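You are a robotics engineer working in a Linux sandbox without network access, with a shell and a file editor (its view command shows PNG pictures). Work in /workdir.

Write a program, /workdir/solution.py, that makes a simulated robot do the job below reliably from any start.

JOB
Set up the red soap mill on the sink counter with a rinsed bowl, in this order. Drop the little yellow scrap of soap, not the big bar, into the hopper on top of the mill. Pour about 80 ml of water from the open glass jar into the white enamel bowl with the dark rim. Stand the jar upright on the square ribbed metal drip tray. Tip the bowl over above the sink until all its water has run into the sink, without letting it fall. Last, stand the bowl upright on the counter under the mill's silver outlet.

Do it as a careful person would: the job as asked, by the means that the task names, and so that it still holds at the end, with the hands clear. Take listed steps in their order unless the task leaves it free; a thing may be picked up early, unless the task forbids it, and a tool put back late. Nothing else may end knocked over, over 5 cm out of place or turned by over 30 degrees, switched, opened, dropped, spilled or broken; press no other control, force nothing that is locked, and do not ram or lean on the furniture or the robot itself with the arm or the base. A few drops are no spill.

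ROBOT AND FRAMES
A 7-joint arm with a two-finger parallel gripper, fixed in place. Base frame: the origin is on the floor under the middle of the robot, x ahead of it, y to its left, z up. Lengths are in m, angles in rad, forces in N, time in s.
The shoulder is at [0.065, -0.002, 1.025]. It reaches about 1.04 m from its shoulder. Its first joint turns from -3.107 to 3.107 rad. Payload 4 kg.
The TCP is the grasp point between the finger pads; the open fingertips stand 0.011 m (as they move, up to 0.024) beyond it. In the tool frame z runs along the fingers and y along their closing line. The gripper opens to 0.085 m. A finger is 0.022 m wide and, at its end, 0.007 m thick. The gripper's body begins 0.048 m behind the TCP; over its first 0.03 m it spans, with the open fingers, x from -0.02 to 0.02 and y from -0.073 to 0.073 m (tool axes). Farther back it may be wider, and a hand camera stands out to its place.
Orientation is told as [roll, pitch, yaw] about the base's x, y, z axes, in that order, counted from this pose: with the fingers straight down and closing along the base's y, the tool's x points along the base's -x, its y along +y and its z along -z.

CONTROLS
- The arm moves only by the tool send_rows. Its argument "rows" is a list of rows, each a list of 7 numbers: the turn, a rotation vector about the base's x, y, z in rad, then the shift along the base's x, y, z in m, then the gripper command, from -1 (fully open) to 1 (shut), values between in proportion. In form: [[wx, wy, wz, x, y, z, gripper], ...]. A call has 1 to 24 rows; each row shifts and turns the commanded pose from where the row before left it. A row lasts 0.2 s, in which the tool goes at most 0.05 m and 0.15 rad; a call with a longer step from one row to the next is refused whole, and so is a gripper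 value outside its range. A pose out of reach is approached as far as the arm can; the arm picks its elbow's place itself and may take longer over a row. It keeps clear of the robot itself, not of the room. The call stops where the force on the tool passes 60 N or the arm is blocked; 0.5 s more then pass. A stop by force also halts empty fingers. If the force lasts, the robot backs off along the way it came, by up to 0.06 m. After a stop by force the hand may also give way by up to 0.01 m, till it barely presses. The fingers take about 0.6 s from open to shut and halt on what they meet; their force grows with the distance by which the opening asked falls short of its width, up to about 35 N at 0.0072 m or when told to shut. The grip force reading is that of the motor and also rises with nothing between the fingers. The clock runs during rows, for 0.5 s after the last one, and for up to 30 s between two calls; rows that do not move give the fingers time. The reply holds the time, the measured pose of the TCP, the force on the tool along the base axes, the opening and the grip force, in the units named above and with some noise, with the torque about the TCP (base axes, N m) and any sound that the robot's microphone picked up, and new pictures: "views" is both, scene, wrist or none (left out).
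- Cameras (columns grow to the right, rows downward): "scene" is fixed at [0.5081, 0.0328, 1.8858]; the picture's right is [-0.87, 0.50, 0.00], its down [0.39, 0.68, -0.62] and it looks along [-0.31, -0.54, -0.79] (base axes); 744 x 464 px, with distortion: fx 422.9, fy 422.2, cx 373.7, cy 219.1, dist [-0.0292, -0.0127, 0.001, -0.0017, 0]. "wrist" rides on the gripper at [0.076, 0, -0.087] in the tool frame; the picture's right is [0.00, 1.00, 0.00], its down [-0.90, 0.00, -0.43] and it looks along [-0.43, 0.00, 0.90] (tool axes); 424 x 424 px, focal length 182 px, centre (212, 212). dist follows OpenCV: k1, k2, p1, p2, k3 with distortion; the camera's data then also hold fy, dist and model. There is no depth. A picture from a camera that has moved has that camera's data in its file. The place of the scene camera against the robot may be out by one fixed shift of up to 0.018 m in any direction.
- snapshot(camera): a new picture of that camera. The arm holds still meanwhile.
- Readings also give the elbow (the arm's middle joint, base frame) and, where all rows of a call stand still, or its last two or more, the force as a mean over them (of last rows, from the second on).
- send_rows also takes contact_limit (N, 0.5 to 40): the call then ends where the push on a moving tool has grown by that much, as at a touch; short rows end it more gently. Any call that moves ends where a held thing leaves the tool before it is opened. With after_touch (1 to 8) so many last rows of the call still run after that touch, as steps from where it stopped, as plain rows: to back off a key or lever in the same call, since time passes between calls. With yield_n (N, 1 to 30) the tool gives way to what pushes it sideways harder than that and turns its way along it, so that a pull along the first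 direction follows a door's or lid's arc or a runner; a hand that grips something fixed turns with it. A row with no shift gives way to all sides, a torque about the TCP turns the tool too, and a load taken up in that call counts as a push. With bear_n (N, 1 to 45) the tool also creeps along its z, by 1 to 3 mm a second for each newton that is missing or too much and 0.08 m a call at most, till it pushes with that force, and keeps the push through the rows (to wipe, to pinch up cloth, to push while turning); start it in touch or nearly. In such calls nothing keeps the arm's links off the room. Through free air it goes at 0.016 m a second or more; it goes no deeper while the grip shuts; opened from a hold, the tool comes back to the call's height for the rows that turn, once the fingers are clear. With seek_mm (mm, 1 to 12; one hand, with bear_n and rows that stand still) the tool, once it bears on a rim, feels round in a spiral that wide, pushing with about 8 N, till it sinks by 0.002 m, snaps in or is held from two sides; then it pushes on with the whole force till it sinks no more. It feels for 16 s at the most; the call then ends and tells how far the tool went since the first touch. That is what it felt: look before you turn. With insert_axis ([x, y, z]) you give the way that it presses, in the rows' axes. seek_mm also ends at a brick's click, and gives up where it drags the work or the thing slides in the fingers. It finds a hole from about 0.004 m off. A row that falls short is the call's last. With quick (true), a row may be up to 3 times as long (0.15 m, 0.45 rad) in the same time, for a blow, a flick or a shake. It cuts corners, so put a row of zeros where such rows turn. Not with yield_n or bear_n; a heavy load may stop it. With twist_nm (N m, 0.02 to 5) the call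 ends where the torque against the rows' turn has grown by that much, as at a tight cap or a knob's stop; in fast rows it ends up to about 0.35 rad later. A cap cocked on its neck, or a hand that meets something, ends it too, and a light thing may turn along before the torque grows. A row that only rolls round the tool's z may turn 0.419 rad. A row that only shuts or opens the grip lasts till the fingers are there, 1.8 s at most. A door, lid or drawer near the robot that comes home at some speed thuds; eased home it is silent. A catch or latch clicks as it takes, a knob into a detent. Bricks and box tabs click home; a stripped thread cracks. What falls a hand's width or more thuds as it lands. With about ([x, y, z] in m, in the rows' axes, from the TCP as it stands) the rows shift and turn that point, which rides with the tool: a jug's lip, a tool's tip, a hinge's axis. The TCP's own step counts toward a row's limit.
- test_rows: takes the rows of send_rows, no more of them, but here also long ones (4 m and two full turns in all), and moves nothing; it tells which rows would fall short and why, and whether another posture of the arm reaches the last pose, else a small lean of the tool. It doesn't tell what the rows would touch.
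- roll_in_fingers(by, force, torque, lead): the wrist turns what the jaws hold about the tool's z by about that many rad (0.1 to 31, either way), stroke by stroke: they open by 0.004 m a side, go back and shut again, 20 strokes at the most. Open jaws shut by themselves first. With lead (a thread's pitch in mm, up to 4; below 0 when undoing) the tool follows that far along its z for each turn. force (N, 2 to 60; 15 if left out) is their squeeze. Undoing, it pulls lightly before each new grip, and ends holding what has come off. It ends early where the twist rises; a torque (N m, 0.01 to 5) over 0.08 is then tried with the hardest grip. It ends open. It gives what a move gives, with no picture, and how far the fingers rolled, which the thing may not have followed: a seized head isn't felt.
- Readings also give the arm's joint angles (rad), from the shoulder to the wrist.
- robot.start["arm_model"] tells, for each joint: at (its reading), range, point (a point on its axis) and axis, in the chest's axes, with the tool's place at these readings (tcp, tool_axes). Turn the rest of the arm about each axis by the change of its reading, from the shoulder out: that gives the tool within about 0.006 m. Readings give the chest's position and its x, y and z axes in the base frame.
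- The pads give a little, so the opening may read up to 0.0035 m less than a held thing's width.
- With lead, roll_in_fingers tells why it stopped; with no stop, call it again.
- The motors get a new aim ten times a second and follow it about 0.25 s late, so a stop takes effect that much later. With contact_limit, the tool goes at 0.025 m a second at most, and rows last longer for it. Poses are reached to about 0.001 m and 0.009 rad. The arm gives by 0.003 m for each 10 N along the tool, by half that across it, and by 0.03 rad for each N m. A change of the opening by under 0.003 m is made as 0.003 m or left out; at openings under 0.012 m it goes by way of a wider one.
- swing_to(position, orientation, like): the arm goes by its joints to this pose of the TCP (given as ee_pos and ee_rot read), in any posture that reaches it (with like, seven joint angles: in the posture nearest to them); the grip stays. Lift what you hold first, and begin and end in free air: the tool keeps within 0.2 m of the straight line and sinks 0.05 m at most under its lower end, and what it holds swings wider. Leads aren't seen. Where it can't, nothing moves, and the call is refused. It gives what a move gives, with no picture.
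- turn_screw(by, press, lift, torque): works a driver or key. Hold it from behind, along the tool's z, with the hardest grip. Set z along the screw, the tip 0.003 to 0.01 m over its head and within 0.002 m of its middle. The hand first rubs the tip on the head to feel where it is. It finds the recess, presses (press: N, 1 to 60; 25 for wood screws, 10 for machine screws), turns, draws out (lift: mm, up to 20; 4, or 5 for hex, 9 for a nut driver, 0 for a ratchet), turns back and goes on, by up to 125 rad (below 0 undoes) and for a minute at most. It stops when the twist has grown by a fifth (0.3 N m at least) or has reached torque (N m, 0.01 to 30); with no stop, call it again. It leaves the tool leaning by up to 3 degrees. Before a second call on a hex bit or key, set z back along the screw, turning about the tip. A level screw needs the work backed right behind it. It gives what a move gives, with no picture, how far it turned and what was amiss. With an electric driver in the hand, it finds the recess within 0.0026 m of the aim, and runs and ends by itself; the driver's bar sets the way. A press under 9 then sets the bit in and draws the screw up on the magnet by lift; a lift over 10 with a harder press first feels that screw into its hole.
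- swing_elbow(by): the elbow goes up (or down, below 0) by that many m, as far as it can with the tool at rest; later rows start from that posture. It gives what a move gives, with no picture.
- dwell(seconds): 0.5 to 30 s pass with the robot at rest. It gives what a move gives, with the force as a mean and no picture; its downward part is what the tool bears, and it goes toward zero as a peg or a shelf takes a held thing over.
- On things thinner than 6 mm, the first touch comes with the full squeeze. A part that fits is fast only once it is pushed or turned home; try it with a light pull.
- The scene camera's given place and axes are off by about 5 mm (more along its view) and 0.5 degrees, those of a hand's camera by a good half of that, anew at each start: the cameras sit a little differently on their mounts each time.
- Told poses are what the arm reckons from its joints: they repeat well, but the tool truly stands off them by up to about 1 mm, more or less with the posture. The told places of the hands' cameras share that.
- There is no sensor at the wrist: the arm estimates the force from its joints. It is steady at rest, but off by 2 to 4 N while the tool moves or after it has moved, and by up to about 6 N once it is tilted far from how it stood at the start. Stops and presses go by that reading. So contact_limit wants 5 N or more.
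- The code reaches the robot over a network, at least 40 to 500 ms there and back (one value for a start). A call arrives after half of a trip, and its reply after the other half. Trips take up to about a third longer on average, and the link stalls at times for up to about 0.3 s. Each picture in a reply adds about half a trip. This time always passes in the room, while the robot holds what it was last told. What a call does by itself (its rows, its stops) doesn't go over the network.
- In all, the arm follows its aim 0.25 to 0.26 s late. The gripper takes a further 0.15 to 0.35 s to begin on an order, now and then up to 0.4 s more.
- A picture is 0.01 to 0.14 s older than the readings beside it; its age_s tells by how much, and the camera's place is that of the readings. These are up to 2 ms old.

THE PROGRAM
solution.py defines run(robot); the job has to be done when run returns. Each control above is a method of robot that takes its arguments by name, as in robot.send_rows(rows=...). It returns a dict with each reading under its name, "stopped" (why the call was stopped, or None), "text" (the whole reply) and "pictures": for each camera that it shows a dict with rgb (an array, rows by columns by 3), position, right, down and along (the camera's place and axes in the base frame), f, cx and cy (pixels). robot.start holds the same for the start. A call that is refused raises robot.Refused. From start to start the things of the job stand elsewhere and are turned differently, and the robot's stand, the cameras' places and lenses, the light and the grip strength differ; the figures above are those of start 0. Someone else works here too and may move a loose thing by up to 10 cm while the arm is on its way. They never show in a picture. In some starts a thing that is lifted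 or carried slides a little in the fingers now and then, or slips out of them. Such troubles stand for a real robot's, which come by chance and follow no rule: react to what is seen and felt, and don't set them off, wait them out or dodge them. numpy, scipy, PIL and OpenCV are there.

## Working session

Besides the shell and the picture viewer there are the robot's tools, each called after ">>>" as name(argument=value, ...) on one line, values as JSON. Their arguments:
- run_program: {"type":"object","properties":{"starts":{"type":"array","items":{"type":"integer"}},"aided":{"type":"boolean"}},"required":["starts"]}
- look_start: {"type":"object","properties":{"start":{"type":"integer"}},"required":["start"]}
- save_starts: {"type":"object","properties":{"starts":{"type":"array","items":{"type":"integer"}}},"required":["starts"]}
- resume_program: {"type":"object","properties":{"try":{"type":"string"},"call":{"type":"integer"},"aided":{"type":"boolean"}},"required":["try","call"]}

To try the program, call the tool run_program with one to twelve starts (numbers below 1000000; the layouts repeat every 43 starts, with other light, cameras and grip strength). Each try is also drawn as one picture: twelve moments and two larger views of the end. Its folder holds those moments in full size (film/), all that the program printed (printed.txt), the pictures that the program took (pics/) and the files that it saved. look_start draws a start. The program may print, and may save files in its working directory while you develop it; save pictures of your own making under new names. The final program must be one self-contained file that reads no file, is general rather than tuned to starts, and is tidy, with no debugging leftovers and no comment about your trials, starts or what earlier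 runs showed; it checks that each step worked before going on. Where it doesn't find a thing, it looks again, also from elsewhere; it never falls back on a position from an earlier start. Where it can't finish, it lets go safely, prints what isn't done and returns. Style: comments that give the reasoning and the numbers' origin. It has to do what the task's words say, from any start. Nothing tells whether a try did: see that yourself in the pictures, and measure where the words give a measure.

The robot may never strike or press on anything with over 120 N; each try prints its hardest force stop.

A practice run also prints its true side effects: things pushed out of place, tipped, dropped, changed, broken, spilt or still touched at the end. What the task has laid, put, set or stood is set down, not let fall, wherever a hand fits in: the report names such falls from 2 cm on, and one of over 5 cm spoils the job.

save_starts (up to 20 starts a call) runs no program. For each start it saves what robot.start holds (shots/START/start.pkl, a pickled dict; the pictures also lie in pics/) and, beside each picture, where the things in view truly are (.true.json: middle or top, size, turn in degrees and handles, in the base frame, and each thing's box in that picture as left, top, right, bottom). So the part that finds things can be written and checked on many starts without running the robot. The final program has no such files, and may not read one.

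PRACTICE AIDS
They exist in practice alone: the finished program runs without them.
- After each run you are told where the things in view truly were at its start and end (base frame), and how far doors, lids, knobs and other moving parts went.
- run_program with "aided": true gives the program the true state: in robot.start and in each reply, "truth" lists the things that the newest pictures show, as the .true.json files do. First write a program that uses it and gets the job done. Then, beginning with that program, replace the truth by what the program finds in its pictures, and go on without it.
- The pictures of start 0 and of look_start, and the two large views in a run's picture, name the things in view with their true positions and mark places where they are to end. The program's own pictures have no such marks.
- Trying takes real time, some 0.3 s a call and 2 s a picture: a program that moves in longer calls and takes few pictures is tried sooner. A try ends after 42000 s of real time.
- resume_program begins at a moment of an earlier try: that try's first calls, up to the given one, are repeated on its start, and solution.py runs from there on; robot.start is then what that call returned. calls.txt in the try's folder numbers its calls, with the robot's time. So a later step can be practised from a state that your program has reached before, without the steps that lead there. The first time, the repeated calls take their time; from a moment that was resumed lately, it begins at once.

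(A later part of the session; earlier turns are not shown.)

View /workdir/v/a.png

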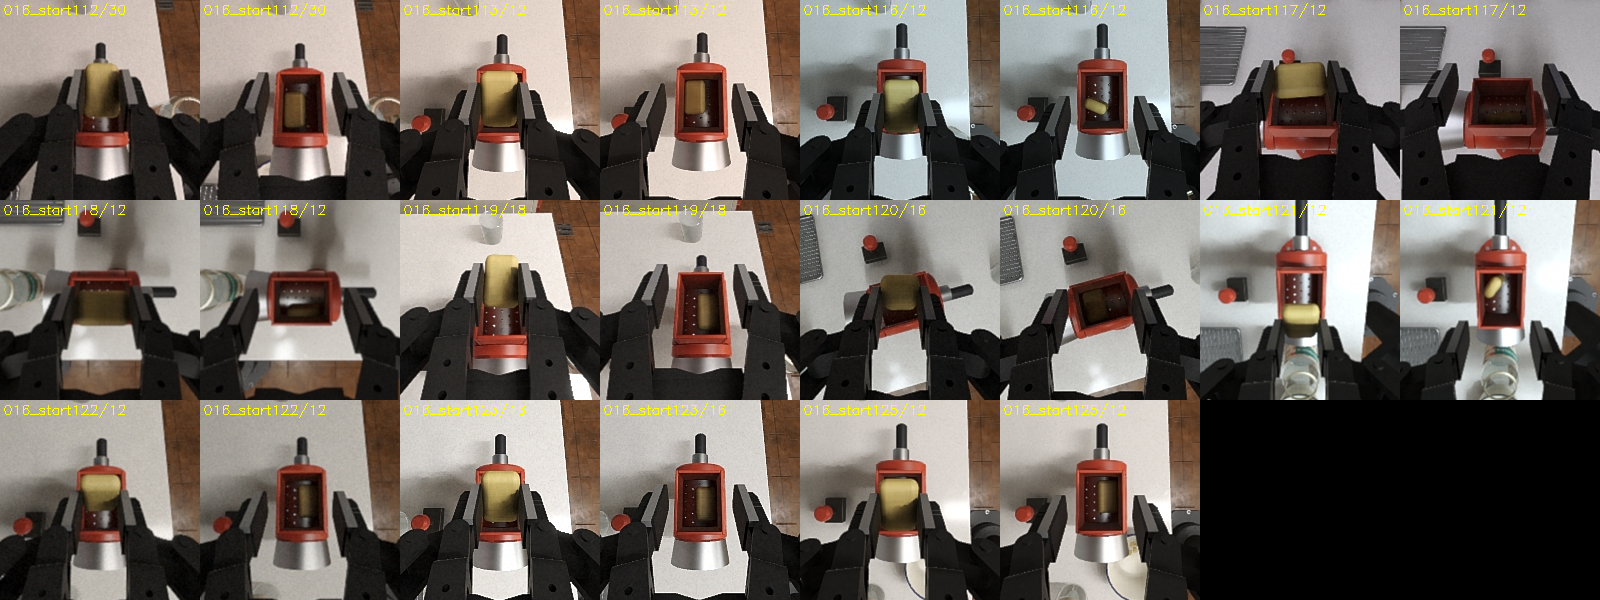

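```bash
cd /workdir && wc -l parts/*.py && cat parts/a_head.py parts/b_model.py
```

```text
  118 parts/a_head.py
  255 parts/b_model.py
  211 parts/c_plan.py
  304 parts/d_steps.py
  314 parts/e_see.py
   93 parts/f_motion.py
  166 parts/g_eyes.py
  391 parts/h_job.py
 1852 total
"""Set up the soap mill with a rinsed bowl.

The steps: soap scrap into the hopper, about 80 ml from the jar into the bowl, jar onto the drip
tray, bowl emptied over the sink, bowl under the mill's outlet.

Things are found by matching their known shapes against the pictures. Every move is first played
through on a model of the arm among the things found, for many ways of gripping and carrying at
once, and the way with the most room is taken. All poses are in the base frame, in m and rad.
"""
import cv2
import numpy as np
from scipy.ndimage import gaussian_filter1d
from scipy.spatial.transform import Rotation, Slerp

# Sizes of the things, measured in calibrated close-up pictures. Heights count from a thing's foot.
COUNTER_Z = 0.91
SOAP_SIZE = np.array([0.040, 0.026, 0.012])
JAR_R, JAR_H = 0.032, 0.173
JAR_RING_R, JAR_RING_H = 0.0252, 0.16       # the tan thread ring under the mouth
JAR_LIP_R = 0.026
WATER_R = 0.027                             # the water's surface in the jar
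BOWL_R, BOWL_H, BOWL_FOOT_R = 0.060, 0.060, 0.042   # BOWL_R, BOWL_H: middle of the dark rim
BOWL_FLARE = np.radians(17)                 # the wall's lean
TRAY_HALF, TRAY_H, TRAY_FLOOR = 0.085, 0.012, 0.004
HOPPER_HALF = np.array([0.029, 0.022])      # the opening; its long side lies along the drum
HOPPER_Z = 1.128
OUTLET_X = -0.088                           # just before the outlet's mouth, from the hopper
MILL_AT = np.array([0.72, 0.15, 0])         # the hopper in the room's frame (see room_solids)

# The hand (from the robot's description).
OPEN = 0.085
TOOL_DOWN = np.diag([-1.0, 1.0, -1.0])      # the tool's axes at orientation [0, 0, 0]
CAMERA_AT = np.array([0.076, 0.0, -0.087])
CAMERA_DIP = np.arcsin(0.43)                # it looks this much toward the fingers

UP = np.array([0.0, 0.0, 1.0])


class Failed(Exception):
    """A step can't be done."""


# ---------------------------------------------------------------------------------- geometry
# All of these work on single values and on arrays of them.

def vec(x, y, z):
    return np.stack(np.broadcast_arrays(x, y, z), -1).astype(float)


def norm(v):
    return np.linalg.norm(v, axis=-1)


def heading(angle):
    return vec(np.cos(angle), np.sin(angle), 0)


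def bearing(v):
    return np.arctan2(v[..., 1], v[..., 0])


def wrap(angle):
    return (angle + np.pi) % (2 * np.pi) - np.pi


def turn(rotvec):
    rotvec = np.asarray(rotvec, float)
    return Rotation.from_rotvec(rotvec.reshape(-1, 3)).as_matrix().reshape(rotvec.shape + (3,))


def yawed(angle):
    return turn(vec(0, 0, angle))


def inverse(R):
    return np.swapaxes(R, -1, -2)


def apply(R, v):
    return (R @ np.asarray(v, float)[..., None])[..., 0]


def turn_between(R0, R1):
    return Rotation.from_matrix(R1 @ inverse(R0)).as_rotvec()


def pointing(azimuth, pitch):
    """Tool axes for fingers that point along azimuth, pitch below the level, camera on top."""
    return yawed(azimuth) @ turn(vec(0, np.pi / 2 + pitch, 0)) @ yawed(np.pi)


def circle(radius, z, count):
    return radius * heading(np.linspace(0, 2 * np.pi, count, endpoint=False)) + z * UP


def grid(*axes):
    return np.stack(np.meshgrid(*axes, indexing='ij'), -1).reshape(-1, len(axes))


def to_world(place, points):
    """Points of a thing that stands at place = (x, y, yaw); their z stays as it is."""
    return np.asarray(points, float) @ inverse(yawed(place[2])) + vec(place[0], place[1], 0)


def to_local(place, points):
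    return (np.asarray(points, float) - vec(place[0], place[1], 0)) @ yawed(place[2])


def foot(place):
    return vec(place[..., 0], place[..., 1], COUNTER_Z)


def fingertip(width):
    """How far the tips stand beyond the TCP. The fingers swing on 57 mm links: 11 mm when open,
    24 mm when shut."""
    return np.sqrt(0.057 ** 2 - (width / 2 - 0.0053) ** 2) - 0.0321


# ---------------------------------------------------------------------------------- the arm

class Arm:
    """Kinematics from robot.start['arm_model'], for many postures at once."""

    def __init__(self, start):
        model = start['arm_model']
        self.low, self.high = np.array(model['range']).T
        self.at = np.array(model['at'])
        self.axes = np.array(model['axis']) / norm(model['axis'])[:, None]
        self.points = np.array(model['point']) + start['chest position']
        self.tcp = np.array(model['tcp']) + start['chest position']
        self.tool = Rotation.from_matrix(np.array(model['tool_axes']).T).as_matrix()
        self.cross = np.cross(np.eye(3), self.axes[:, None])
        # With all joints at 0 the arm stands straight up; postures() starts from there.
        tcp, tool, points, axes = (a[0] for a in self.forward(np.zeros((1, 7))))
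        self.shoulder = vec(points[0, 0], points[0, 1], points[1, 2])
        self.upper, self.fore, self.hand = np.diff([*points[[1, 3, 5], 2], tcp[2]])
        self.signs, self.tool_upright = np.sign(axes[:, 1] + axes[:, 2]), tool

    def forward(self, q):
        """The TCP, the tool's axes, and each joint's point and axis."""
        R, shift = np.tile(np.eye(3), (len(q), 1, 1)), np.zeros((len(q), 3))
        points, axes = [], []
        for i, K in enumerate(self.cross):
            points.append(R @ self.points[i] + shift)
            axes.append(R @ self.axes[i])
            angle = (q[:, i] - self.at[i])[:, None, None]
            R = R @ (np.eye(3) + np.sin(angle) * K + (1 - np.cos(angle)) * (K @ K))
            shift = points[-1] - R @ self.points[i]
        return R @ self.tcp + shift, R @ self.tool, np.stack(points, 1), np.stack(axes, 1)

    def track(self, q, p, R, rounds=2):
        """Go to a nearby pose with the least joint motion, which is how the arm follows rows."""
        for _ in range(rounds):
            tcp, tool, points, axes = self.forward(q)
            error = np.hstack([p - tcp, 0.5 * np.cross(tool, R, axis=1).sum(2)])
            Jt = np.concatenate([np.cross(axes, tcp[:, None] - points), axes], 2)
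            step = apply(Jt, np.linalg.solve(inverse(Jt) @ Jt + 1e-4 * np.eye(6),
                                             error[..., None])[..., 0])
            q = q + np.clip(step, -0.5, 0.5)
        return q

    def postures(self, p, R, swivel, flip):
        """Joint angles for poses, with the elbow swung by swivel from straight up and the wrist
        bent either way (flip). Solved as if shoulder and wrist were balls, then refined."""
        reach = p - self.hand * R[:, :, 2] - self.shoulder
        length = np.clip(norm(reach), 0.15, self.upper + self.fore - 1e-3)
        elbow = np.arccos((length ** 2 - self.upper ** 2 - self.fore ** 2)
                          / (2 * self.upper * self.fore))
        lean = np.arccos(reach[:, 2] / norm(reach)) - np.arctan2(
            self.fore * np.sin(elbow), self.upper + self.fore * np.cos(elbow))
        upper = (turn(reach * (swivel / norm(reach))[:, None])
                 @ yawed(bearing(reach)) @ turn(vec(0, lean, 0)))
        wrist = inverse(upper @ turn(vec(0, elbow, 0))) @ R @ self.tool_upright.T

        def zyz(M, side):
            return vec(np.arctan2(side * M[:, 1, 2], side * M[:, 0, 2]),
                       side * np.arccos(np.clip(M[:, 2, 2], -1, 1)),
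                       np.arctan2(side * M[:, 2, 1], -side * M[:, 2, 0]))

        # Of the shoulder's two solutions, the one that leaves joint 3 nearer its middle.
        shoulder = zyz(upper, np.where(upper[:, 2, 0] <= 0, 1, -1))
        q = np.hstack([shoulder, elbow[:, None], zyz(wrist, flip)]) * self.signs
        return self.track(q, p, R, rounds=4)

    def balls(self, q, width):
        """Balls (x, y, z, radius) that cover the arm and the hand, to tell where they hide things."""
        (p,), (R,), (points,), _ = self.forward(q[None])
        hand, chain = hand_balls(width), [points[0], *points[[1, 3, 5]]]
        links = np.vstack([np.linspace(a, b, 9) for a, b in zip(chain, chain[1:])])
        return np.vstack([np.c_[p + hand[:, :3] @ R.T, hand[:, 3]], np.c_[links, np.full(len(links), 0.075)]])

    def limit_room(self, q):
        """Room to the joints' ends. Joints 1, 3, 5 and 7 count half: they run fastest when the
        arm strays from the plan. A nearly straight elbow counts as an end."""
        room = np.minimum(q - self.low, self.high - q) * [0.5, 1, 0.5, 1, 0.5, 1, 0.5]
        return np.minimum(room.min(1), q[:, 3] - 0.3)


def hand_balls(width):
    """Balls (x, y, z, radius; tool frame) that cover the hand, fitted to side views of it. The
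    first PAD_BALLS are the finger pads."""
    half, tip = width / 2, fingertip(width)
    finger = [(0.006, half + 0.004, tip - 0.005, 0.0055), (-0.006, half + 0.004, tip - 0.005, 0.0055),
              (0.004, half + 0.006, tip - 0.018, 0.008), (-0.004, half + 0.006, tip - 0.018, 0.008),
              (0, half + 0.009, tip - 0.032, 0.013),
              (0.007, half + 0.017, tip - 0.047, 0.015), (-0.007, half + 0.017, tip - 0.047, 0.015),
              (0, 0.036 + 0.5 * half, tip - 0.07, 0.018),               # outer links
              (0, 0.05 + 0.18 * half, tip - 0.092, 0.018),
              (0, 0.016, -0.072, 0.025),                                # palm
              (-0.048, 0.01, -0.11, 0.026),                             # plug on the back
              (0.075, 0.033, -0.153, 0.022)]                            # sensor bar on the wrist
    middle = [(0.081, 0, -0.099, 0.031), (0.07, 0, -0.145, 0.028),      # camera, sensor bar
              (0, 0, -0.095, 0.042), (0, 0, -0.13, 0.047), (0, 0, -0.17, 0.048),
              (0, 0, -0.21, 0.046), (0, 0, -0.25, 0.05)]
    return np.array([(x, side * y, z, r) for x, y, z, r in finger for side in (1, -1)] + middle)


PAD_BALLS = 10
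# Balls along the arm: share of the way from elbow to wrist (below 0: back to the shoulder), radius.
LINK_BALLS = np.array([(-0.5, 0.065), (-0.25, 0.065), (0, 0.08), (0.25, 0.062), (0.5, 0.055),
                       (0.75, 0.058), (1, 0.072)])
# Balls that fill the things when they are carried, from their foot.
LOAD_BALLS = {
    'soap': np.array([(x, y, 0.006, 0.0065) for x in (-0.014, 0, 0.014) for y in (-0.007, 0.007)]),
    'jar': np.array([(0, 0, z, JAR_R + 0.001) for z in (0.033, 0.06, 0.087, 0.114, 0.141)]
                    + [(*p, 0.011) for p in circle(0.022, 0.011, 6)]
                    + [(*p, 0.009) for p in circle(0.021, JAR_H - 0.008, 8)]),
    'bowl': np.array([(*p, 0.011) for p in circle(BOWL_R - 0.006, BOWL_H - 0.007, 16)]
                     + [(*p, 0.018) for p in circle(BOWL_FOOT_R - 0.012, 0.018, 8)]),
}


# ---------------------------------------------------------------------------------- the room

class Solid:
    """A box (three half sizes) or a cylinder (radius, half length) to keep clear of."""

    def __init__(self, name, centre, axes, half):
        self.name = name
        self.centre, self.axes, self.half = (np.float32(a) for a in (centre, axes, half))
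        self.span = np.abs(axes) @ (half if len(half) == 3 else [half[0], *half])

    def distance(self, points):
        local = np.abs((points - self.centre) @ self.axes)
        if len(self.half) == 2:
            local = np.stack([np.hypot(local[..., 0], local[..., 1]), local[..., 2]], -1)
        beyond = local - self.half
        return norm(np.maximum(beyond, 0)) + np.minimum(beyond.max(-1), 0)


def box(name, place, x, y, z):
    low, high = np.array([x, y, z]).T
    return Solid(name, to_world(place, (low + high) / 2), yawed(place[2]), (high - low) / 2)


def rod(name, place, a, b, radius):
    a, b = to_world(place, [a, b])
    axes = np.linalg.svd([b - a])[2][::-1].T
    return Solid(name, (a + b) / 2, axes, [radius, norm(b - a) / 2])


def stand_solids():
    """The robot's own camera mast and pedestal, in the base frame."""
    base = (0, 0, 0)
    return [rod('mast', base, (-0.06, 0.165, 0.7), (-0.06, 0.165, 1.6), 0.04),
            box('mast', base, (-0.09, 0.06), (0.11, 0.23), (1.5, 1.65)),
            rod('pedestal', base, (0.06, 0, 0.7), (0.06, 0, 1.09), 0.07)]


def room_solids(room):
    """What is built in round the sink. The room's frame starts on the counter's front edge
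    before the middle of the sink, with x to the right and y toward the wall."""
    arch = [(0, 0.55, 0.9), (0, 0.55, 1.18), (0, 0.51, 1.245), (0, 0.445, 1.262), (0, 0.385, 1.24),
            (0, 0.352, 1.185), (0, 0.35, 1.11)]
    return [box('counter', room, (-2, 2), (-0.005, 1), (0, COUNTER_Z)),
            box('drawers', room, (-2, 2), (-0.05, 1), (0, 0.85)),
            box('wall', room, (-2, 2), (0.61, 1), (0, 3)),
            box('cupboard', room, (-2, 2), (0.22, 1), (1.6, 3)),
            box('ledge', room, (-0.3, 0.6), (0.48, 1), (0, 0.95)),          # soap bar, plug
            box('kettle', room, (-2, -0.3), (0.04, 1), (0, 1.15)),
            box('cup', room, (0.895, 2), (0.04, 1), (0, 0.99)),
            box('washer', room, (1.1, 2), (-0.1, 1), (0, 1.25)),
            box('dispensers', room, (0.655, 1.0), (0.405, 1), (1.09, 1.36)),
            rod('filter', room, (0.48, 0.57, 1.175), (0.48, 0.57, 1.6), 0.055),
            rod('spout', room, (0.48, 0.383, 1.143), (0.48, 0.383, 1.205), 0.009),
            rod('spout', room, (0.48, 0.38, 1.197), (0.48, 0.53, 1.197), 0.011),
            box('spout', room, (0.465, 0.545), (0.435, 0.465), (1.195, 1.24)),
            box('tap', room, (-0.03, 0.085), (0.52, 0.6), (0, 1.07))
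            ] + [rod('tap', room, a, b, 0.018) for a, b in zip(arch, arch[1:])]


def thing_solids(name, place):
    z = COUNTER_Z
    if name == 'unseen':    # where the things not yet found may stand; place is the room's
        return [box(name, place, (0.25, 1.0), (0.02, 0.6), (z, HOPPER_Z + 0.01))]
    if name == 'mill':
        return [rod(name, place, (-0.093, 0, 1.054), (0.055, 0, 1.054), 0.038),     # outlet, drum
                box(name, place, (-0.032, 0.032), (-0.025, 0.025), (1.06, HOPPER_Z)),
                rod(name, place, (0.024, 0, z), (0.012, 0, 1.03), 0.022),           # column
                rod(name, place, (0.022, 0, z), (0.022, 0, z + 0.012), 0.05),       # foot
                box(name, place, (0.05, 0.072), (-0.012, 0.012), (0.968, 1.068)),   # crank
                rod(name, place, (0.06, 0, 0.98), (0.132, 0, 0.98), 0.011)]
    if name == 'pusher':
        return [box(name, place, (-0.027, 0.027), (-0.02, 0.02), (z, z + 0.028)),
                rod(name, place, (0, 0, z), (0, 0, z + 0.083), 0.014)]
    if name == 'tray':
        return [box(name, place, (-TRAY_HALF, TRAY_HALF), (-TRAY_HALF, TRAY_HALF), (z, z + TRAY_H))]
    if name == 'soap':
        return [box(name, place, (-0.02, 0.02), (-0.013, 0.013), (z, z + SOAP_SIZE[2]))]
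    if name == 'jar':
        return [rod(name, place, (0, 0, z), (0, 0, z + JAR_H), JAR_R)]
    return [rod(name, place, (0, 0, z), (0, 0, z + 0.03), 0.052),                   # bowl
            rod(name, place, (0, 0, z + 0.03), (0, 0, z + BOWL_H + 0.002), BOWL_R + 0.002)]


class Space:
    """Tells how much room the robot has, with a given opening and load, among the solids."""

    ENOUGH = 0.035      # more room than this earns nothing
    LEAST = 0.003       # less is refused: things are placed to about 2 mm, and the balls are roomy

    def __init__(self, arm, places, width=OPEN, load=None, without=None, rest='counter'):
        """without: the thing that the fingers go for or leave; rest: what the load may touch."""
        self.arm, self.hand, self.load, self.rest = arm, hand_balls(width), load, rest
        self.reaching = (load or without) == 'soap'     # the pads then go down to the counter
        self.solids = stand_solids()
        for name, place in places.items():
            if name not in (load, without):
                self.solids += room_solids(place) if name == 'room' else thing_solids(name, place)

    def room(self, points, p, R, hold_p=None, hold_R=None):
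        """points: of the joints; hold_p, hold_R: the load's foot and axes in the tool frame."""
        shoulder, elbow, wrist = points[:, 1, None], points[:, 3, None], points[:, 5, None]
        share = LINK_BALLS[:, :1]
        centres = [p[:, None] + self.hand[:, :3] @ inverse(R),
                   elbow + np.abs(share) * np.where(share < 0, shoulder - elbow, wrist - elbow)]
        radii = [self.hand[:, 3], LINK_BALLS[:, 1]]
        if self.load:
            balls = LOAD_BALLS[self.load]
            centres.append((p + apply(R, hold_p))[:, None] + balls[:, :3] @ inverse(R @ hold_R))
            radii.append(balls[:, 3])
        centres, radii = np.float32(np.concatenate(centres, 1)), np.float32(np.concatenate(radii))
        index = np.arange(len(radii))
        is_load = index >= len(self.hand) + len(LINK_BALLS)
        is_link = (index >= len(self.hand)) & ~is_load
        reach = radii[:, None] + self.ENOUGH
        low, high = centres.min(0) - reach, centres.max(0) + reach
        room = np.full(len(p), self.ENOUGH)
        for solid in self.solids:
            near = ((high > solid.centre - solid.span) & (low < solid.centre + solid.span)).all(1)
            if solid.name == 'counter' and self.reaching:
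                near &= index >= PAD_BALLS
            if solid.name in ('counter', self.rest):
                near &= ~is_load
            if solid.name == 'pedestal':
                near[len(self.hand)] = False
            if near.any():
                room = np.minimum(room, (solid.distance(centres[:, near]) - radii[near]).min(1))
        # The hand and its load against the upper arm.
        along = np.float32((elbow - shoulder) / self.arm.upper)
        offset = centres[:, ~is_link] - np.float32(shoulder)
        offset -= along * np.clip((offset * along).sum(-1, keepdims=True), 0, self.arm.upper)
        return np.minimum(room, (norm(offset) - radii[~is_link]).min(1) - 0.08)

    def judge(self, q, hold_p=None, hold_R=None):
        """For postures: their poses, how near they come to anything and to a joint's end (each
        from 0 for far to 1), and whether they are allowed."""
        p, R, points, _ = self.arm.forward(q)
        room, limit = self.room(points, p, R, hold_p, hold_R), self.arm.limit_room(q)
        return (p, R, (1 - room / self.ENOUGH) ** 2, np.maximum(1 - limit / 0.45, 0) ** 2,
                (room > self.LEAST) & (limit > 0.09))
```

```bash
cd /workdir && cat parts/c_plan.py
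```

```text
# ---------------------------------------------------------------------------------- planning

LIFT = 0.025        # things are carried this high where they can: clear of the tray's rim
# Ways to carry, best first: height of the load's foot, bend to the left, draw back at the start.
CARRY_WAYS = [(LIFT, 0, 0), (LIFT, 0.09, 0), (LIFT, -0.09, 0), (0.085, 0, 0), (LIFT, 0, 0.08),
              (0.085, 0, 0.08), (0.085, 0.12, 0), (0.085, -0.12, 0), (0.235, 0, 0), (0.235, 0, 0.08)]


class Ways:
    """Many candidate ways at once: each attribute is an array with one entry a way.

    q, p, R: the joints and the tool's pose where the way has got to; cost: the lower the better;
    route_p, route_R: the poses that it has passed; hold_p, hold_R: the load in the tool frame.
    """

    def __init__(self, **arrays):
        self.__dict__.update(arrays)

    def __len__(self):
        return len(self.cost)

    def __getitem__(self, which):
        return Ways(**{name: a[which] for name, a in vars(self).items()})

    @staticmethod
    def one(**values):
        return Ways(cost=np.zeros(1), **{name: np.array([v]) for name, v in values.items()})

    def keep(self, allowed):
        if not allowed.any():
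            raise Failed('there is no clear way for the arm')
        return self[allowed]

    def fork(self, **options):
        """Every way with every mix of the options."""
        mixes = grid(*options.values())
        ways = self[np.repeat(np.arange(len(self)), len(mixes))]
        for name, column in zip(options, mixes.T):
            setattr(ways, name, np.tile(column, len(self)))
        return ways

    def best(self, count, each=None):
        """The cheapest; with each, only the cheapest of those that are alike in these values."""
        order = np.argsort(self.cost)
        if each is not None:
            order = order[np.sort(np.unique(np.round(each, 3)[order], axis=0, return_index=True)[1])]
        return self[order[:count]]

    def holds(self):
        return getattr(self, 'hold_p', None), getattr(self, 'hold_R', None)

    def tool_for(self, foot_p, axes):
        """The tool's pose that puts the load's foot and axes there."""
        R = axes @ inverse(self.hold_R)
        return foot_p - apply(R, self.hold_p), R

    def load_pose(self):
        return self.p + apply(self.R, self.hold_p), self.R @ self.hold_R

    def begin_route(self):
        self.route_p, self.route_R = self.p[:, None], self.R[:, None]
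        return self

    def posed(self, space, p, R, swivels=(0, -25, 25, -50, 50, -75, 75)):
        """Start at these poses, in all postures that are clear there."""
        self.p, self.R = p, R
        ways = self.fork(swivel=np.radians(swivels), flip=[1, -1])
        ways.q = space.arm.postures(ways.p, ways.R, ways.swivel, ways.flip)
        p, _, near, strain, allowed = space.judge(ways.q, *ways.holds())
        ways.cost = ways.cost + near + strain + 0.1 * ways.swivel ** 2
        ways.first_q = ways.q
        return ways.keep(allowed & (norm(p - ways.p) < 0.001)).begin_route()

    def straight(self, space, p, R=None, stride=0.02):
        """Go on in a straight line, as rows would. Ways that don't get through are dropped."""
        R = self.R if R is None else R
        ways = self[:]
        ways.route_p = np.concatenate([self.route_p, p[:, None]], 1)
        ways.route_R = np.concatenate([self.route_R, R[:, None]], 1)
        ways.shift, ways.spin, ways.p, ways.R = p - self.p, turn_between(self.R, R), p, R
        # A turn swings the hand's far parts about 0.2 m out.
        ways.steps = np.ceil(np.maximum(norm(ways.shift), 0.2 * norm(ways.spin)) / stride - 1e-6)
        ways.worst = np.zeros(len(ways))
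        q, cost, allowed = ways.q.copy(), ways.cost.copy(), np.ones(len(ways), bool)
        for step in range(1, int(ways.steps.max()) + 1):
            i = np.flatnonzero(allowed & (ways.steps >= step))
            if not len(i):
                break
            left = 1 - step / ways.steps[i, None]
            goal = p[i] - left * ways.shift[i]
            next_q = space.arm.track(q[i], goal, turn(-left * ways.spin[i]) @ R[i])
            got, _, near, strain, clear = space.judge(
                next_q, *(h if h is None else h[i] for h in ways.holds()))
            # Joints that race mean a pose near a singular one, where the arm leaves the plan.
            race = np.abs(next_q - q[i]).max(1) * 0.02 / stride
            allowed[i] = clear & (race < 0.45) & (norm(got - goal) < 0.002)
            ways.worst[i] = np.maximum(ways.worst[i], near + strain + 4 * race ** 2)
            cost[i] += stride * (0.5 + 2 * near + 2 * race)
            q[i] = next_q
        ways.q, ways.cost = q, cost + ways.worst
        return ways.keep(allowed)

    def carried(self, space, goal_p, goal_R):
        """Carry the load upright to these poses: low and straight where that can be done, else
        round or over what is between, if need be after drawing it out of a tight place."""
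        self.goal_p, self.goal_R = goal_p, goal_R
        self.origin = np.arange(len(self))
        found, todo = [], self
        for height, aside, back in CARRY_WAYS:
            try:
                found.append(todo.carried_by(space, height, aside, back))
            except Failed:
                continue
            # Those that got through without a squeeze need no other way.
            easy = found[-1].cost - self.cost[found[-1].origin] < 2.5
            todo = todo[~np.isin(todo.origin, found[-1].origin[easy])]
            if not len(todo):
                break
        if not found:
            raise Failed('there is no clear way to carry the ' + space.load)
        ways = Ways(**{name: np.concatenate([getattr(w, name) for w in found])
                       for name in vars(found[0])})
        return ways.best(len(ways), each=ways.origin[:, None])

    def carried_by(self, space, height, aside, back):
        ways = self[:]
        ways.cost = ways.cost + 5 * height + 3 * abs(aside) + 3 * back
        clear = COUNTER_Z + LIFT - apply(ways.R, ways.hold_p)[:, 2]
        ways.level = np.maximum(clear + height - LIFT, np.minimum(ways.p[:, 2], ways.goal_p[:, 2]))
        drawn = ways.p - back * ways.R[:, :, 2] * [1, 1, 0]
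        ways = ways.straight(space, drawn, stride=0.012)
        ways = ways.straight(space, vec(*ways.p.T[:2], ways.level))
        middle = (ways.p + ways.goal_p) / 2 + aside * heading(bearing(ways.goal_p - ways.p) + np.pi / 2)
        ways = ways.straight(space, vec(*middle.T[:2], ways.level),
                             turn(turn_between(ways.R, ways.goal_R) / 2) @ ways.R)
        ways = ways.straight(space, vec(*ways.goal_p.T[:2], ways.level), ways.goal_R)
        return ways.straight(space, ways.goal_p)

    def reachable(self, space, p, R):
        """Those ways for whose poses p, R there is a clear posture, with the cost of the best."""
        trial = self[:]
        trial.origin, trial.cost = np.arange(len(self)), np.zeros(len(self))
        trial = trial.posed(space, p, R, swivels=(0, -45, 45))
        trial = trial.best(len(trial), each=trial.origin[:, None])
        ways = self[trial.origin]
        ways.outlook = trial.cost
        return ways

    def promising(self, count, each):
        """The count ways with the least cost and outlook; at most a few of those alike in each."""
        order = np.argsort(self.cost + self.outlook)
        kind = np.unique(np.round(each, 3)[order], axis=0, return_inverse=True)[1].ravel()
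        by_kind = np.argsort(kind, kind='stable')
        rank = np.empty(len(kind), int)
        rank[by_kind] = np.arange(len(kind)) - np.searchsorted(kind[by_kind], kind[by_kind])
        return self[order[np.argsort(rank, kind='stable')[:count]]]


def swing_cost(space, starts, ends, hold):
    """The cost of going straight by the joints from starts to ends; infinite if not clear."""
    def room_at(q):
        p, R, points, _ = space.arm.forward(q)
        return space.room(points, p, R, *hold)

    steps = np.ceil(np.abs(ends - starts).max(1) / 0.04).clip(1)
    cost, worst = np.abs(ends - starts).max(1), np.zeros(len(ends))
    least = np.minimum(room_at(starts) - 0.004, space.LEAST)
    for step in range(1, int(steps.max()) + 1):
        i = np.flatnonzero(np.isfinite(cost) & (steps >= step))
        if not len(i):
            break
        room = room_at(starts[i] + (ends - starts)[i] * step / steps[i, None])
        # Near its ends a swing may be as tight as they are; between, it needs 2 cm.
        needed = np.minimum(least[i] + 0.003 * step, space.LEAST + 0.003 * (steps[i] - step))
        cost[i[room < np.minimum(needed, 0.02)]] = np.inf
        worst[i] = np.maximum(worst[i], 1 - room / space.ENOUGH)
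    return cost + worst


def plan_swing(space, start, end, hold, rng, direct):
    """Postures that lead from start to end by the joints: directly, or by one or two others."""
    if direct and np.isfinite(swing_cost(space, start[None], end[None], hold)[0]):
        return [end]
    for spread in (0.3, 0.6, 0.45):
        vias = start + (end - start) * rng.uniform(0, 1, (500, 1)) + rng.normal(0, spread, (500, 7))
        _, _, near, _, allowed = space.judge(vias, *hold)
        vias = vias[allowed & (near == 0)]
        if not len(vias):
            continue
        there = swing_cost(space, np.tile(start, (len(vias), 1)), vias, hold)
        on = swing_cost(space, vias, np.tile(end, (len(vias), 1)), hold)
        if np.isfinite(there + on).any():
            return [vias[np.argmin(there + on)], end]
        a, b = grid(np.argsort(there)[:12], np.argsort(on)[:12]).T
        total = there[a] + swing_cost(space, vias[a], vias[b], hold) + on[b]
        if np.isfinite(total).any():
            return [vias[a[np.argmin(total)]], vias[b[np.argmin(total)]], end]
    return None


def swing_legs(arm, start, end):
    """swing_to wants the tool near the straight line between its ends, and not much below them.
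    Legs this short leave it no reason to take another way than the one that was checked."""
    p = arm.forward(np.linspace(start, end, 13))[0]
    stray = norm(p - np.linspace(p[0], p[-1], 13)).max()
    if stray < 0.05 and p[:, 2].min() > min(p[0, 2], p[-1, 2]) - 0.02 and np.abs(end - start).max() < 1.6:
        return [end]
    middle = (start + end) / 2
    return swing_legs(arm, start, middle) + swing_legs(arm, middle, end)
```

```bash
cd /workdir && cat parts/d_steps.py
```

```text
# ---------------------------------------------------------------------------------- the steps' ways

EVERY_15 = np.radians(np.arange(0, 360, 15))
EVERY_20 = np.radians(np.arange(0, 360, 20))
BOWL_OPENING = 0.04     # 18 mm of play on either side of the wall
HELD_WIDTH = {'soap': SOAP_SIZE[1], 'jar': 2 * JAR_R, 'bowl': 0.0065}
RELEASE_WIDTH = {'soap': 0.055, 'jar': OPEN, 'bowl': 0.03}
LOAD_RADIUS = {'soap': 0.03, 'jar': JAR_R, 'bowl': BOWL_R}
# Grips on the jar: the hand's dip in degrees, the height on the jar, the cost. For pouring, the camera
# has to see the water through the band of clear glass between the label and the thread ring. The
# other grips serve only to move the jar.
POURING_GRIPS = [(18, 0.09, 0), (18, 0.1, 0), (14, 0.105, 0.2), (22, 0.088, 0.2), (10, 0.115, 0.5)]
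MOVING_GRIPS = [(18, 0.09, 0), (26, 0.11, 0), (10, 0.07, 0.3), (10, 0.1, 0.3), (45, 0.135, 0.3),
                (65, 0.143, 0.3), (80, 0.143, 0.3), (90, 0.143, 0.3)]
POUR_TILTS = np.radians([0, 20, 40, 55, 66, 78, 92])
TIP_TILTS = np.radians([0, 30, 60, 90, 120])


def lookouts(arm, places, target, earlier):
    """Poses from which the wrist camera sees target clear of the fingers and of what stands
    about, and from another place than the earlier ones."""
    ways = Ways.one().fork(azimuth=EVERY_20, dip=np.radians([50, 65, 80]), far=[0.34, 0.42],
                           roll=[0, -0.6, 0.6])
    sight = pointing(ways.azimuth, ways.dip)[:, :, 2]
    camera = target - ways.far[:, None] * sight
    R = turn(ways.roll[:, None] * sight) @ pointing(ways.azimuth, ways.dip - CAMERA_DIP + 0.2)
    ways.cost = 0.5 * np.abs(ways.roll) + 1.5 * np.cos(ways.dip)
    for other in earlier:
        ways.cost = ways.cost + 4 * np.exp(-(norm(camera - other) / 0.17) ** 2)
    space = Space(arm, places)
    line = target + np.linspace(0.1, 1, 30)[:, None, None] * (camera - target)
    for solid in space.solids:
        if solid.name not in ('unseen', 'counter'):
            ways.cost = ways.cost + 2 * (solid.distance(line).min(0) < 0.005)
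    ways.camera = camera
    return ways.posed(space, camera - R @ CAMERA_AT, R, swivels=(0, -40, 40))


def gripped(ways, place, axes):
    """Note how a thing with these axes at this place lies in the hand at the ways' grips."""
    ways.hold_p = apply(inverse(ways.grip_R), foot(place) - ways.grip_p)
    ways.hold_R = inverse(ways.grip_R) @ axes
    return ways


def stand_off(p, R):
    """Back from a grip along the fingers. Going up from a high grip soon ends the arm's reach."""
    back = np.where((p[..., 2] > COUNTER_Z + 0.13) & (R[..., 2, 2] < -0.85), 0.06, 0.085)
    return p - back[..., None] * R[..., 2]


def lifted(ways, arm, places, name):
    """Go in from the stand-off, and lift. Just off the counter, a thing that stands against another
    is first drawn away from it, and fingers that lie under the mill are drawn out."""
    ways = ways.posed(Space(arm, places, ways.opening[0]), stand_off(ways.grip_p, ways.grip_R), ways.grip_R)
    ways = ways.straight(Space(arm, places, ways.opening[0], without=name), ways.grip_p, stride=0.012)
    space, balls = Space(arm, places, ways.size[0], load=name), LOAD_BALLS[name]
    shifts = np.vstack([np.zeros(3)] + [circle(r, 0, 24) for r in (0.006, 0.012, 0.018, 0.024)])
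    centres = (foot(places[name]) + shifts)[:, None] + balls[:, :3]
    room = np.min([(solid.distance(centres + z * UP) - balls[:, 3]).min(1) for z in (0.005, LIFT)
                   for solid in space.solids if solid.name not in ('counter', 'tray')], 0)
    away = shifts[np.argmax(np.minimum(room, 0.008) - 0.1 * norm(shifts))]
    ways = ways.straight(Space(arm, places, ways.size[0], without=name), ways.p + away + 0.005 * UP)
    ways.origin = np.arange(len(ways))
    ways = ways.fork(back=[0, 0.06], veer=[0, -0.45, 0.45])
    ways = ways[(ways.back > 0) | (ways.veer == 0)]
    ways.cost = ways.cost + 10 * ways.back
    drawn = apply(yawed(ways.veer), ways.back[:, None] * ways.R[:, :, 2] * [1, 1, 0])
    ways = ways.straight(space, ways.p - drawn, stride=0.012)
    ways = ways.straight(Space(arm, places, ways.size[0], load=name, rest='tray'),
                         ways.p + (LIFT - 0.005) * UP, stride=0.012)
    return picked(ways.best(len(ways), each=ways.origin[:, None]))


def picked(ways):
    """Keep the route so far (stand-off, grip, the way out) apart from what is planned after it."""
    ways.pick_p, ways.pick_R = ways.route_p, ways.route_R
    return ways.begin_route()


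def soap_grips(arm, places):
    """Across the scrap's width or, if it lies too close to something for that, its length. The
    hand leans only about its closing line, so that both pads come down equally far."""
    place = places['soap']
    for quarter, opening, skews in ((0, 0.05, [0]), (0, 0.042, [0, -12, 12]), (1, 0.06, [0, -8, 8]),
                                    (0, 0.058, [-20, 20, -30, 30])):
        ways = Ways.one(opening=opening, size=SOAP_SIZE[1 - quarter]).fork(
            half=[0, np.pi], skew=np.radians(skews), pitch=np.radians([90, 75, 60, 45, 35, 105, 120]))
        ways.cost = 0.8 * np.cos(ways.pitch) ** 2 + 3 * np.abs(ways.skew)
        along = place[2] + ways.half + ways.skew
        ways.grip_R = pointing(along + quarter * np.pi / 2, ways.pitch)
        # The pads' lowest corner ends 1.5 mm over the counter, their lower part beside the middle.
        tip, cos, sin = fingertip(ways.size), np.cos(ways.pitch), np.sin(ways.pitch)
        ways.grip_p = foot(place) - apply(ways.grip_R, vec(-0.008 * cos, 0, tip - 0.005))
        ways.grip_p[:, 2] = COUNTER_Z + 0.0015 + tip * sin + 0.011 * np.abs(cos)
        ways = gripped(ways, place, yawed(along))
        try:
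            ways = ways.posed(Space(arm, places, opening), stand_off(ways.grip_p, ways.grip_R), ways.grip_R)
            ways = ways.straight(Space(arm, places, opening, without='soap'), ways.grip_p, stride=0.008)
            return picked(ways.straight(Space(arm, places, ways.size[0], without='soap'), ways.route_p[:, 0]))
        except Failed:
            continue
    raise Failed('there is no clear grip on the soap')


def soap_drops(ways, arm, places, width):
    """Over the hopper, turned so that the scrap's shadow fits well into the opening."""
    mill = places['mill']
    ways = ways.fork(azimuth=EVERY_15, pitch=np.radians(np.arange(10, 91, 10)))
    R = pointing(mill[2] + ways.azimuth, ways.pitch)
    # The scrap's corners are rounded by about 2 mm.
    corners = grid((-0.018, 0.018), (-0.012, 0.012), (-0.005, 0.005)) @ inverse(R @ ways.hold_R)
    spare = (HOPPER_HALF - np.abs(corners @ yawed(mill[2]))[..., :2].max(1)).min(1)
    middle = apply(R, ways.hold_p + ways.hold_R[:, :, 2] * SOAP_SIZE[2] / 2)
    pad = fingertip(width) * np.sin(ways.pitch) + 0.011 * np.cos(ways.pitch)
    height = np.maximum(pad + 0.008, 0.002 - middle[:, 2] - corners[..., 2].min(1))
    ways.drop_p, ways.drop_R = vec(mill[0] - middle[:, 0], mill[1] - middle[:, 1], HOPPER_Z + height), R
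    # Let go end first, it may stay standing on the drum.
    ways.cost = ways.cost + (np.maximum(0.009 - spare, 0) / 0.003) ** 2 + 4 * (R @ ways.hold_R)[:, 2, 0] ** 2
    ways = ways.keep(spare > 0.002)
    space = Space(arm, places, width + 0.02, load='soap', rest='mill')
    ways = ways.posed(space, ways.drop_p + 0.04 * UP, ways.drop_R)
    return ways.straight(space, ways.drop_p, stride=0.01)


def jar_grips(arm, places, styles=POURING_GRIPS):
    place = places['jar']
    ways = Ways.one(opening=OPEN, size=HELD_WIDTH['jar']).fork(azimuth=EVERY_15, style=range(len(styles)))
    ways.pitch, ways.height, ways.cost = np.array(styles)[ways.style.astype(int)].T
    ways.grip_R = pointing(ways.azimuth, np.radians(ways.pitch))
    ways.grip_p = foot(place) + ways.height[:, None] * UP
    return lifted(gripped(ways, place, yawed(ways.azimuth)), arm, places, 'jar')


def tilted(ways, tilt, lip, lip_r, lip_h):
    """The tool's pose with the load tilted toward ways.toward and its lip's low point at lip."""
    lean = turn(np.reshape(tilt, (-1, 1)) * heading(ways.toward + np.pi / 2))
    return ways.tool_for(lip - apply(lean, lip_r * heading(ways.toward) + lip_h * UP),
                         lean @ yawed(ways.facing))


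def pour_pose(ways, bowl, tilt):
    """Upright, the jar hangs beside the bowl. As it tilts its lip comes in and down, to 20 mm short
    of the bowl's middle and about 35 mm over the rim; the stream carries a little forward."""
    short = np.interp(tilt, POUR_TILTS[[0, 2, 3]], [0.085, 0.035, 0.02])
    height = np.interp(tilt, POUR_TILTS, [0.2, 0.19, 0.162, 0.128, 0.106, 0.095, 0.095])
    lip = foot(bowl) - short * heading(ways.toward) + (height + ways.higher[:, None]) * UP
    return tilted(ways, tilt, lip, JAR_LIP_R, JAR_H)


def pours(ways, arm, places, count):
    """Carry the jar beside the bowl and roll it sideways, so that it lies on a finger."""
    space = Space(arm, places, HELD_WIDTH['jar'], load='jar')
    ways = ways.fork(toward=EVERY_20, side=[1, -1], higher=[0, 0.02])
    ways.facing = ways.toward + ways.side * np.pi / 2
    swing = np.abs(wrap(ways.facing - bearing(ways.load_pose()[1][:, :, 0])))
    ways.cost = ways.cost + 25 * ways.higher + 0.3 * swing
    ways = ways.keep(swing < 2.2)
    for tilt in POUR_TILTS[[0, -1]]:
        ways = ways.reachable(space, *pour_pose(ways, places['bowl'], tilt))
    ways = ways.promising(count, each=np.c_[ways.q, ways.side])
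    ways = ways.carried(space, *pour_pose(ways, places['bowl'], 0))
    return there_and_back(ways, space, lambda w, tilt: pour_pose(w, places['bowl'], tilt), POUR_TILTS[1:])


def there_and_back(ways, space, pose_at, tilts):
    """Keep those ways from whose end the load can be tilted; they come back to where they were."""
    trial = ways[:]
    trial.index = np.arange(len(ways))
    for tilt in tilts:
        trial = trial.straight(space, *pose_at(trial, tilt), stride=0.015)
    ways = ways[trial.index]
    ways.cost = ways.cost + 0.5 * (trial.cost - ways.cost)
    return ways


def set_downs(ways, arm, places, load, count, rest='counter'):
    """Carry the load to over ways.spot, facing ways.facing, lower it, open and draw back."""
    space = Space(arm, places, HELD_WIDTH[load], load=load, rest=rest)
    swing = np.abs(wrap(ways.facing - bearing(ways.load_pose()[1][:, :, 0])))
    ways.cost = ways.cost + 0.2 * swing
    ways = ways.keep(swing < 2.6)
    ways = ways.reachable(space, *ways.tool_for(ways.spot, yawed(ways.facing)))
    ways = ways.promising(count, each=np.c_[ways.q, ways.facing])
    ways = ways.carried(space, *ways.tool_for(ways.spot + (LIFT - 0.005) * UP, yawed(ways.facing)))
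    ways = ways.straight(space, ways.p - (LIFT - 0.005) * UP, stride=0.01)
    return ways.straight(Space(arm, places, RELEASE_WIDTH[load], without=load),
                         stand_off(ways.p, ways.R), stride=0.012)


def tray_stands(ways, arm, places, count):
    """As near the tray's middle as the filter's spout above it lets the camera come; 30 mm off
    the middle the foot is still 10 mm inside the rim."""
    ways = ways.fork(facing=EVERY_15, dx=[0, -0.028, 0.028], dy=[0, -0.028, 0.028])
    ways.spot = to_world(places['tray'], vec(ways.dx, ways.dy, COUNTER_Z + TRAY_FLOOR))
    ways.cost = ways.cost + 20 * np.hypot(ways.dx, ways.dy)
    return set_downs(ways, arm, places, 'jar', count, rest='tray')


def bowl_grips(arm, places):
    """By the wall, one finger inside, the pads along the wall's lean and 27 mm down it: deep
    enough to bear the bowl's lever, and still above the water."""
    place = places['bowl']
    ways = Ways.one(opening=BOWL_OPENING, size=HELD_WIDTH['bowl']).fork(
        at=EVERY_20, camera=[1, -1], pitch=np.radians([90, 70, 110]))
    ways.cost = 5 * np.cos(ways.pitch) ** 2
    wall = yawed(ways.at) @ turn([0, BOWL_FLARE, 0])
    ways.grip_R = wall @ pointing(ways.camera * np.pi / 2, ways.pitch)
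    rim = foot(place) + (BOWL_R - 0.001) * heading(ways.at) + BOWL_H * UP
    ways.grip_p = rim - 0.003 * wall[:, :, 2]
    return lifted(gripped(ways, place, yawed(ways.at)), arm, places, 'bowl')


def tip_pose(ways, room, tilt):
    """The bowl turns about the point of its rim that the water leaves by, which sinks a little."""
    height = COUNTER_Z + np.interp(tilt, TIP_TILTS[[0, 2, 3]], [BOWL_H + LIFT, 0.085, 0.05])
    return tilted(ways, tilt, to_world(room, vec(ways.sink_x, ways.sink_y, height)), BOWL_R, BOWL_H)


def tips(ways, arm, places, count):
    """Carry the bowl over the basin, which spans x = +-0.22 and y = 0.13 to 0.49, and tip it away
    from the fingers so that they stay dry. The lip stays 9 cm or more inside the basin."""
    space = Space(arm, places, HELD_WIDTH['bowl'], load='bowl')
    ways = ways.fork(facing=EVERY_20, sink_x=[0.11, 0.04, -0.1], sink_y=[0.23, 0.28], off=[0, -0.7, 0.7])
    ways.toward = ways.facing + np.pi + ways.off
    swing = np.abs(wrap(ways.facing - bearing(ways.load_pose()[1][:, :, 0])))
    # The water runs on ahead of the lip, and the bowl behind it shall be over the basin too.
    for ahead in (0.06, -BOWL_R):
        x, y, _ = (vec(ways.sink_x, ways.sink_y, 0) + ahead * heading(ways.toward - places['room'][2])).T
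        ways.cost = ways.cost + 30 * np.maximum(np.maximum(np.abs(x) - 0.15, 0.2 - y), 0)
    ways.cost = ways.cost + 0.2 * swing + 0.8 * np.abs(ways.off)
    ways = ways.keep(swing < 2.6).best(40 * count)
    for tilt in TIP_TILTS[[0, -1]]:
        ways = ways.reachable(space, *tip_pose(ways, places['room'], tilt))
    ways = ways.promising(count, each=np.c_[ways.q, ways.facing])
    ways = ways.carried(space, *tip_pose(ways, places['room'], 0))
    return there_and_back(ways, space, lambda w, tilt: tip_pose(w, places['room'], tilt), TIP_TILTS[1:])


def outlet_spot(places):
    return to_world(places['mill'], [OUTLET_X, 0, COUNTER_Z])


def outlet_stands(ways, arm, places, count):
    ways = ways.fork(facing=EVERY_15)
    ways.spot = np.tile(outlet_spot(places), (len(ways), 1))
    return set_downs(ways, arm, places, 'bowl', count)


def varied(ways, count):
    """The best of the ways, as unlike in their grips as they can be."""
    ways.outlook = np.zeros(len(ways))
    return ways.promising(count, each=np.c_[ways.grip_R[:, :, 2], ways.flip])


def jar_ways(arm, places):
    """Grips on the jar from which the pour and the tray can both be reached."""
    ways = pours(varied(jar_grips(arm, places), 60), arm, places, 300)
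    return tray_stands(varied(ways, 30), arm, places, 200)


def bowl_ways(arm, places):
    """Grips on the bowl from which the sink and the mill can both be reached."""
    ways = tips(varied(bowl_grips(arm, places), 50), arm, places, 300)
    return outlet_stands(varied(ways, 40), arm, places, 200)


def spot_stands(ways, arm, places, name, spot):
    ways = ways.fork(facing=EVERY_15)
    ways.spot = np.tile(foot(spot), (len(ways), 1))
    return set_downs(ways, arm, places, name, 150)


def free_spots(arm, places, name, count, near):
    """Spots on the counter beside the sink with much room round them, 8 cm or more apart."""
    spots = to_world(places['room'], grid(np.arange(0.34, 0.86, 0.02), np.arange(0.08, 0.3, 0.02),
                                          [COUNTER_Z + 0.01]))
    solids = [solid for other, place in places.items() if other not in ('room', name)
              for solid in thing_solids(other, place)]
    room = np.min([solid.distance(spots + z * UP) for solid in solids for z in (0, 0.13)], 0)
    merit = np.minimum(room, 0.16) - 0.05 * norm(spots - near)
    merit[room < LOAD_RADIUS[name] + 0.02] = -np.inf
    for _ in range(count):
        if np.isfinite(merit.max()):
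            spot = spots[np.argmax(merit)]
            merit[norm(spots - spot) < 0.08] = -np.inf
            yield vec(spot[0], spot[1], 0)


def clearing(arm, places, wanted, names):
    """Which of these things to move, to which spot and by which grips, so that the wanted step
    finds a way."""
    for name in names:
        for spot in free_spots(arm, places, name, 5, foot(places[name])):
            def ways(arm, places):
                grips = jar_grips(arm, places, MOVING_GRIPS) if name == 'jar' else bowl_grips(arm, places)
                return spot_stands(varied(grips, 30), arm, places, name, spot)
            try:
                ways(arm, places)
                wanted(arm, {**places, name: spot})
                return name, spot, ways
            except Failed:
                continue
    raise Failed('things stand too close for the hand, and there is no way to make room')
```

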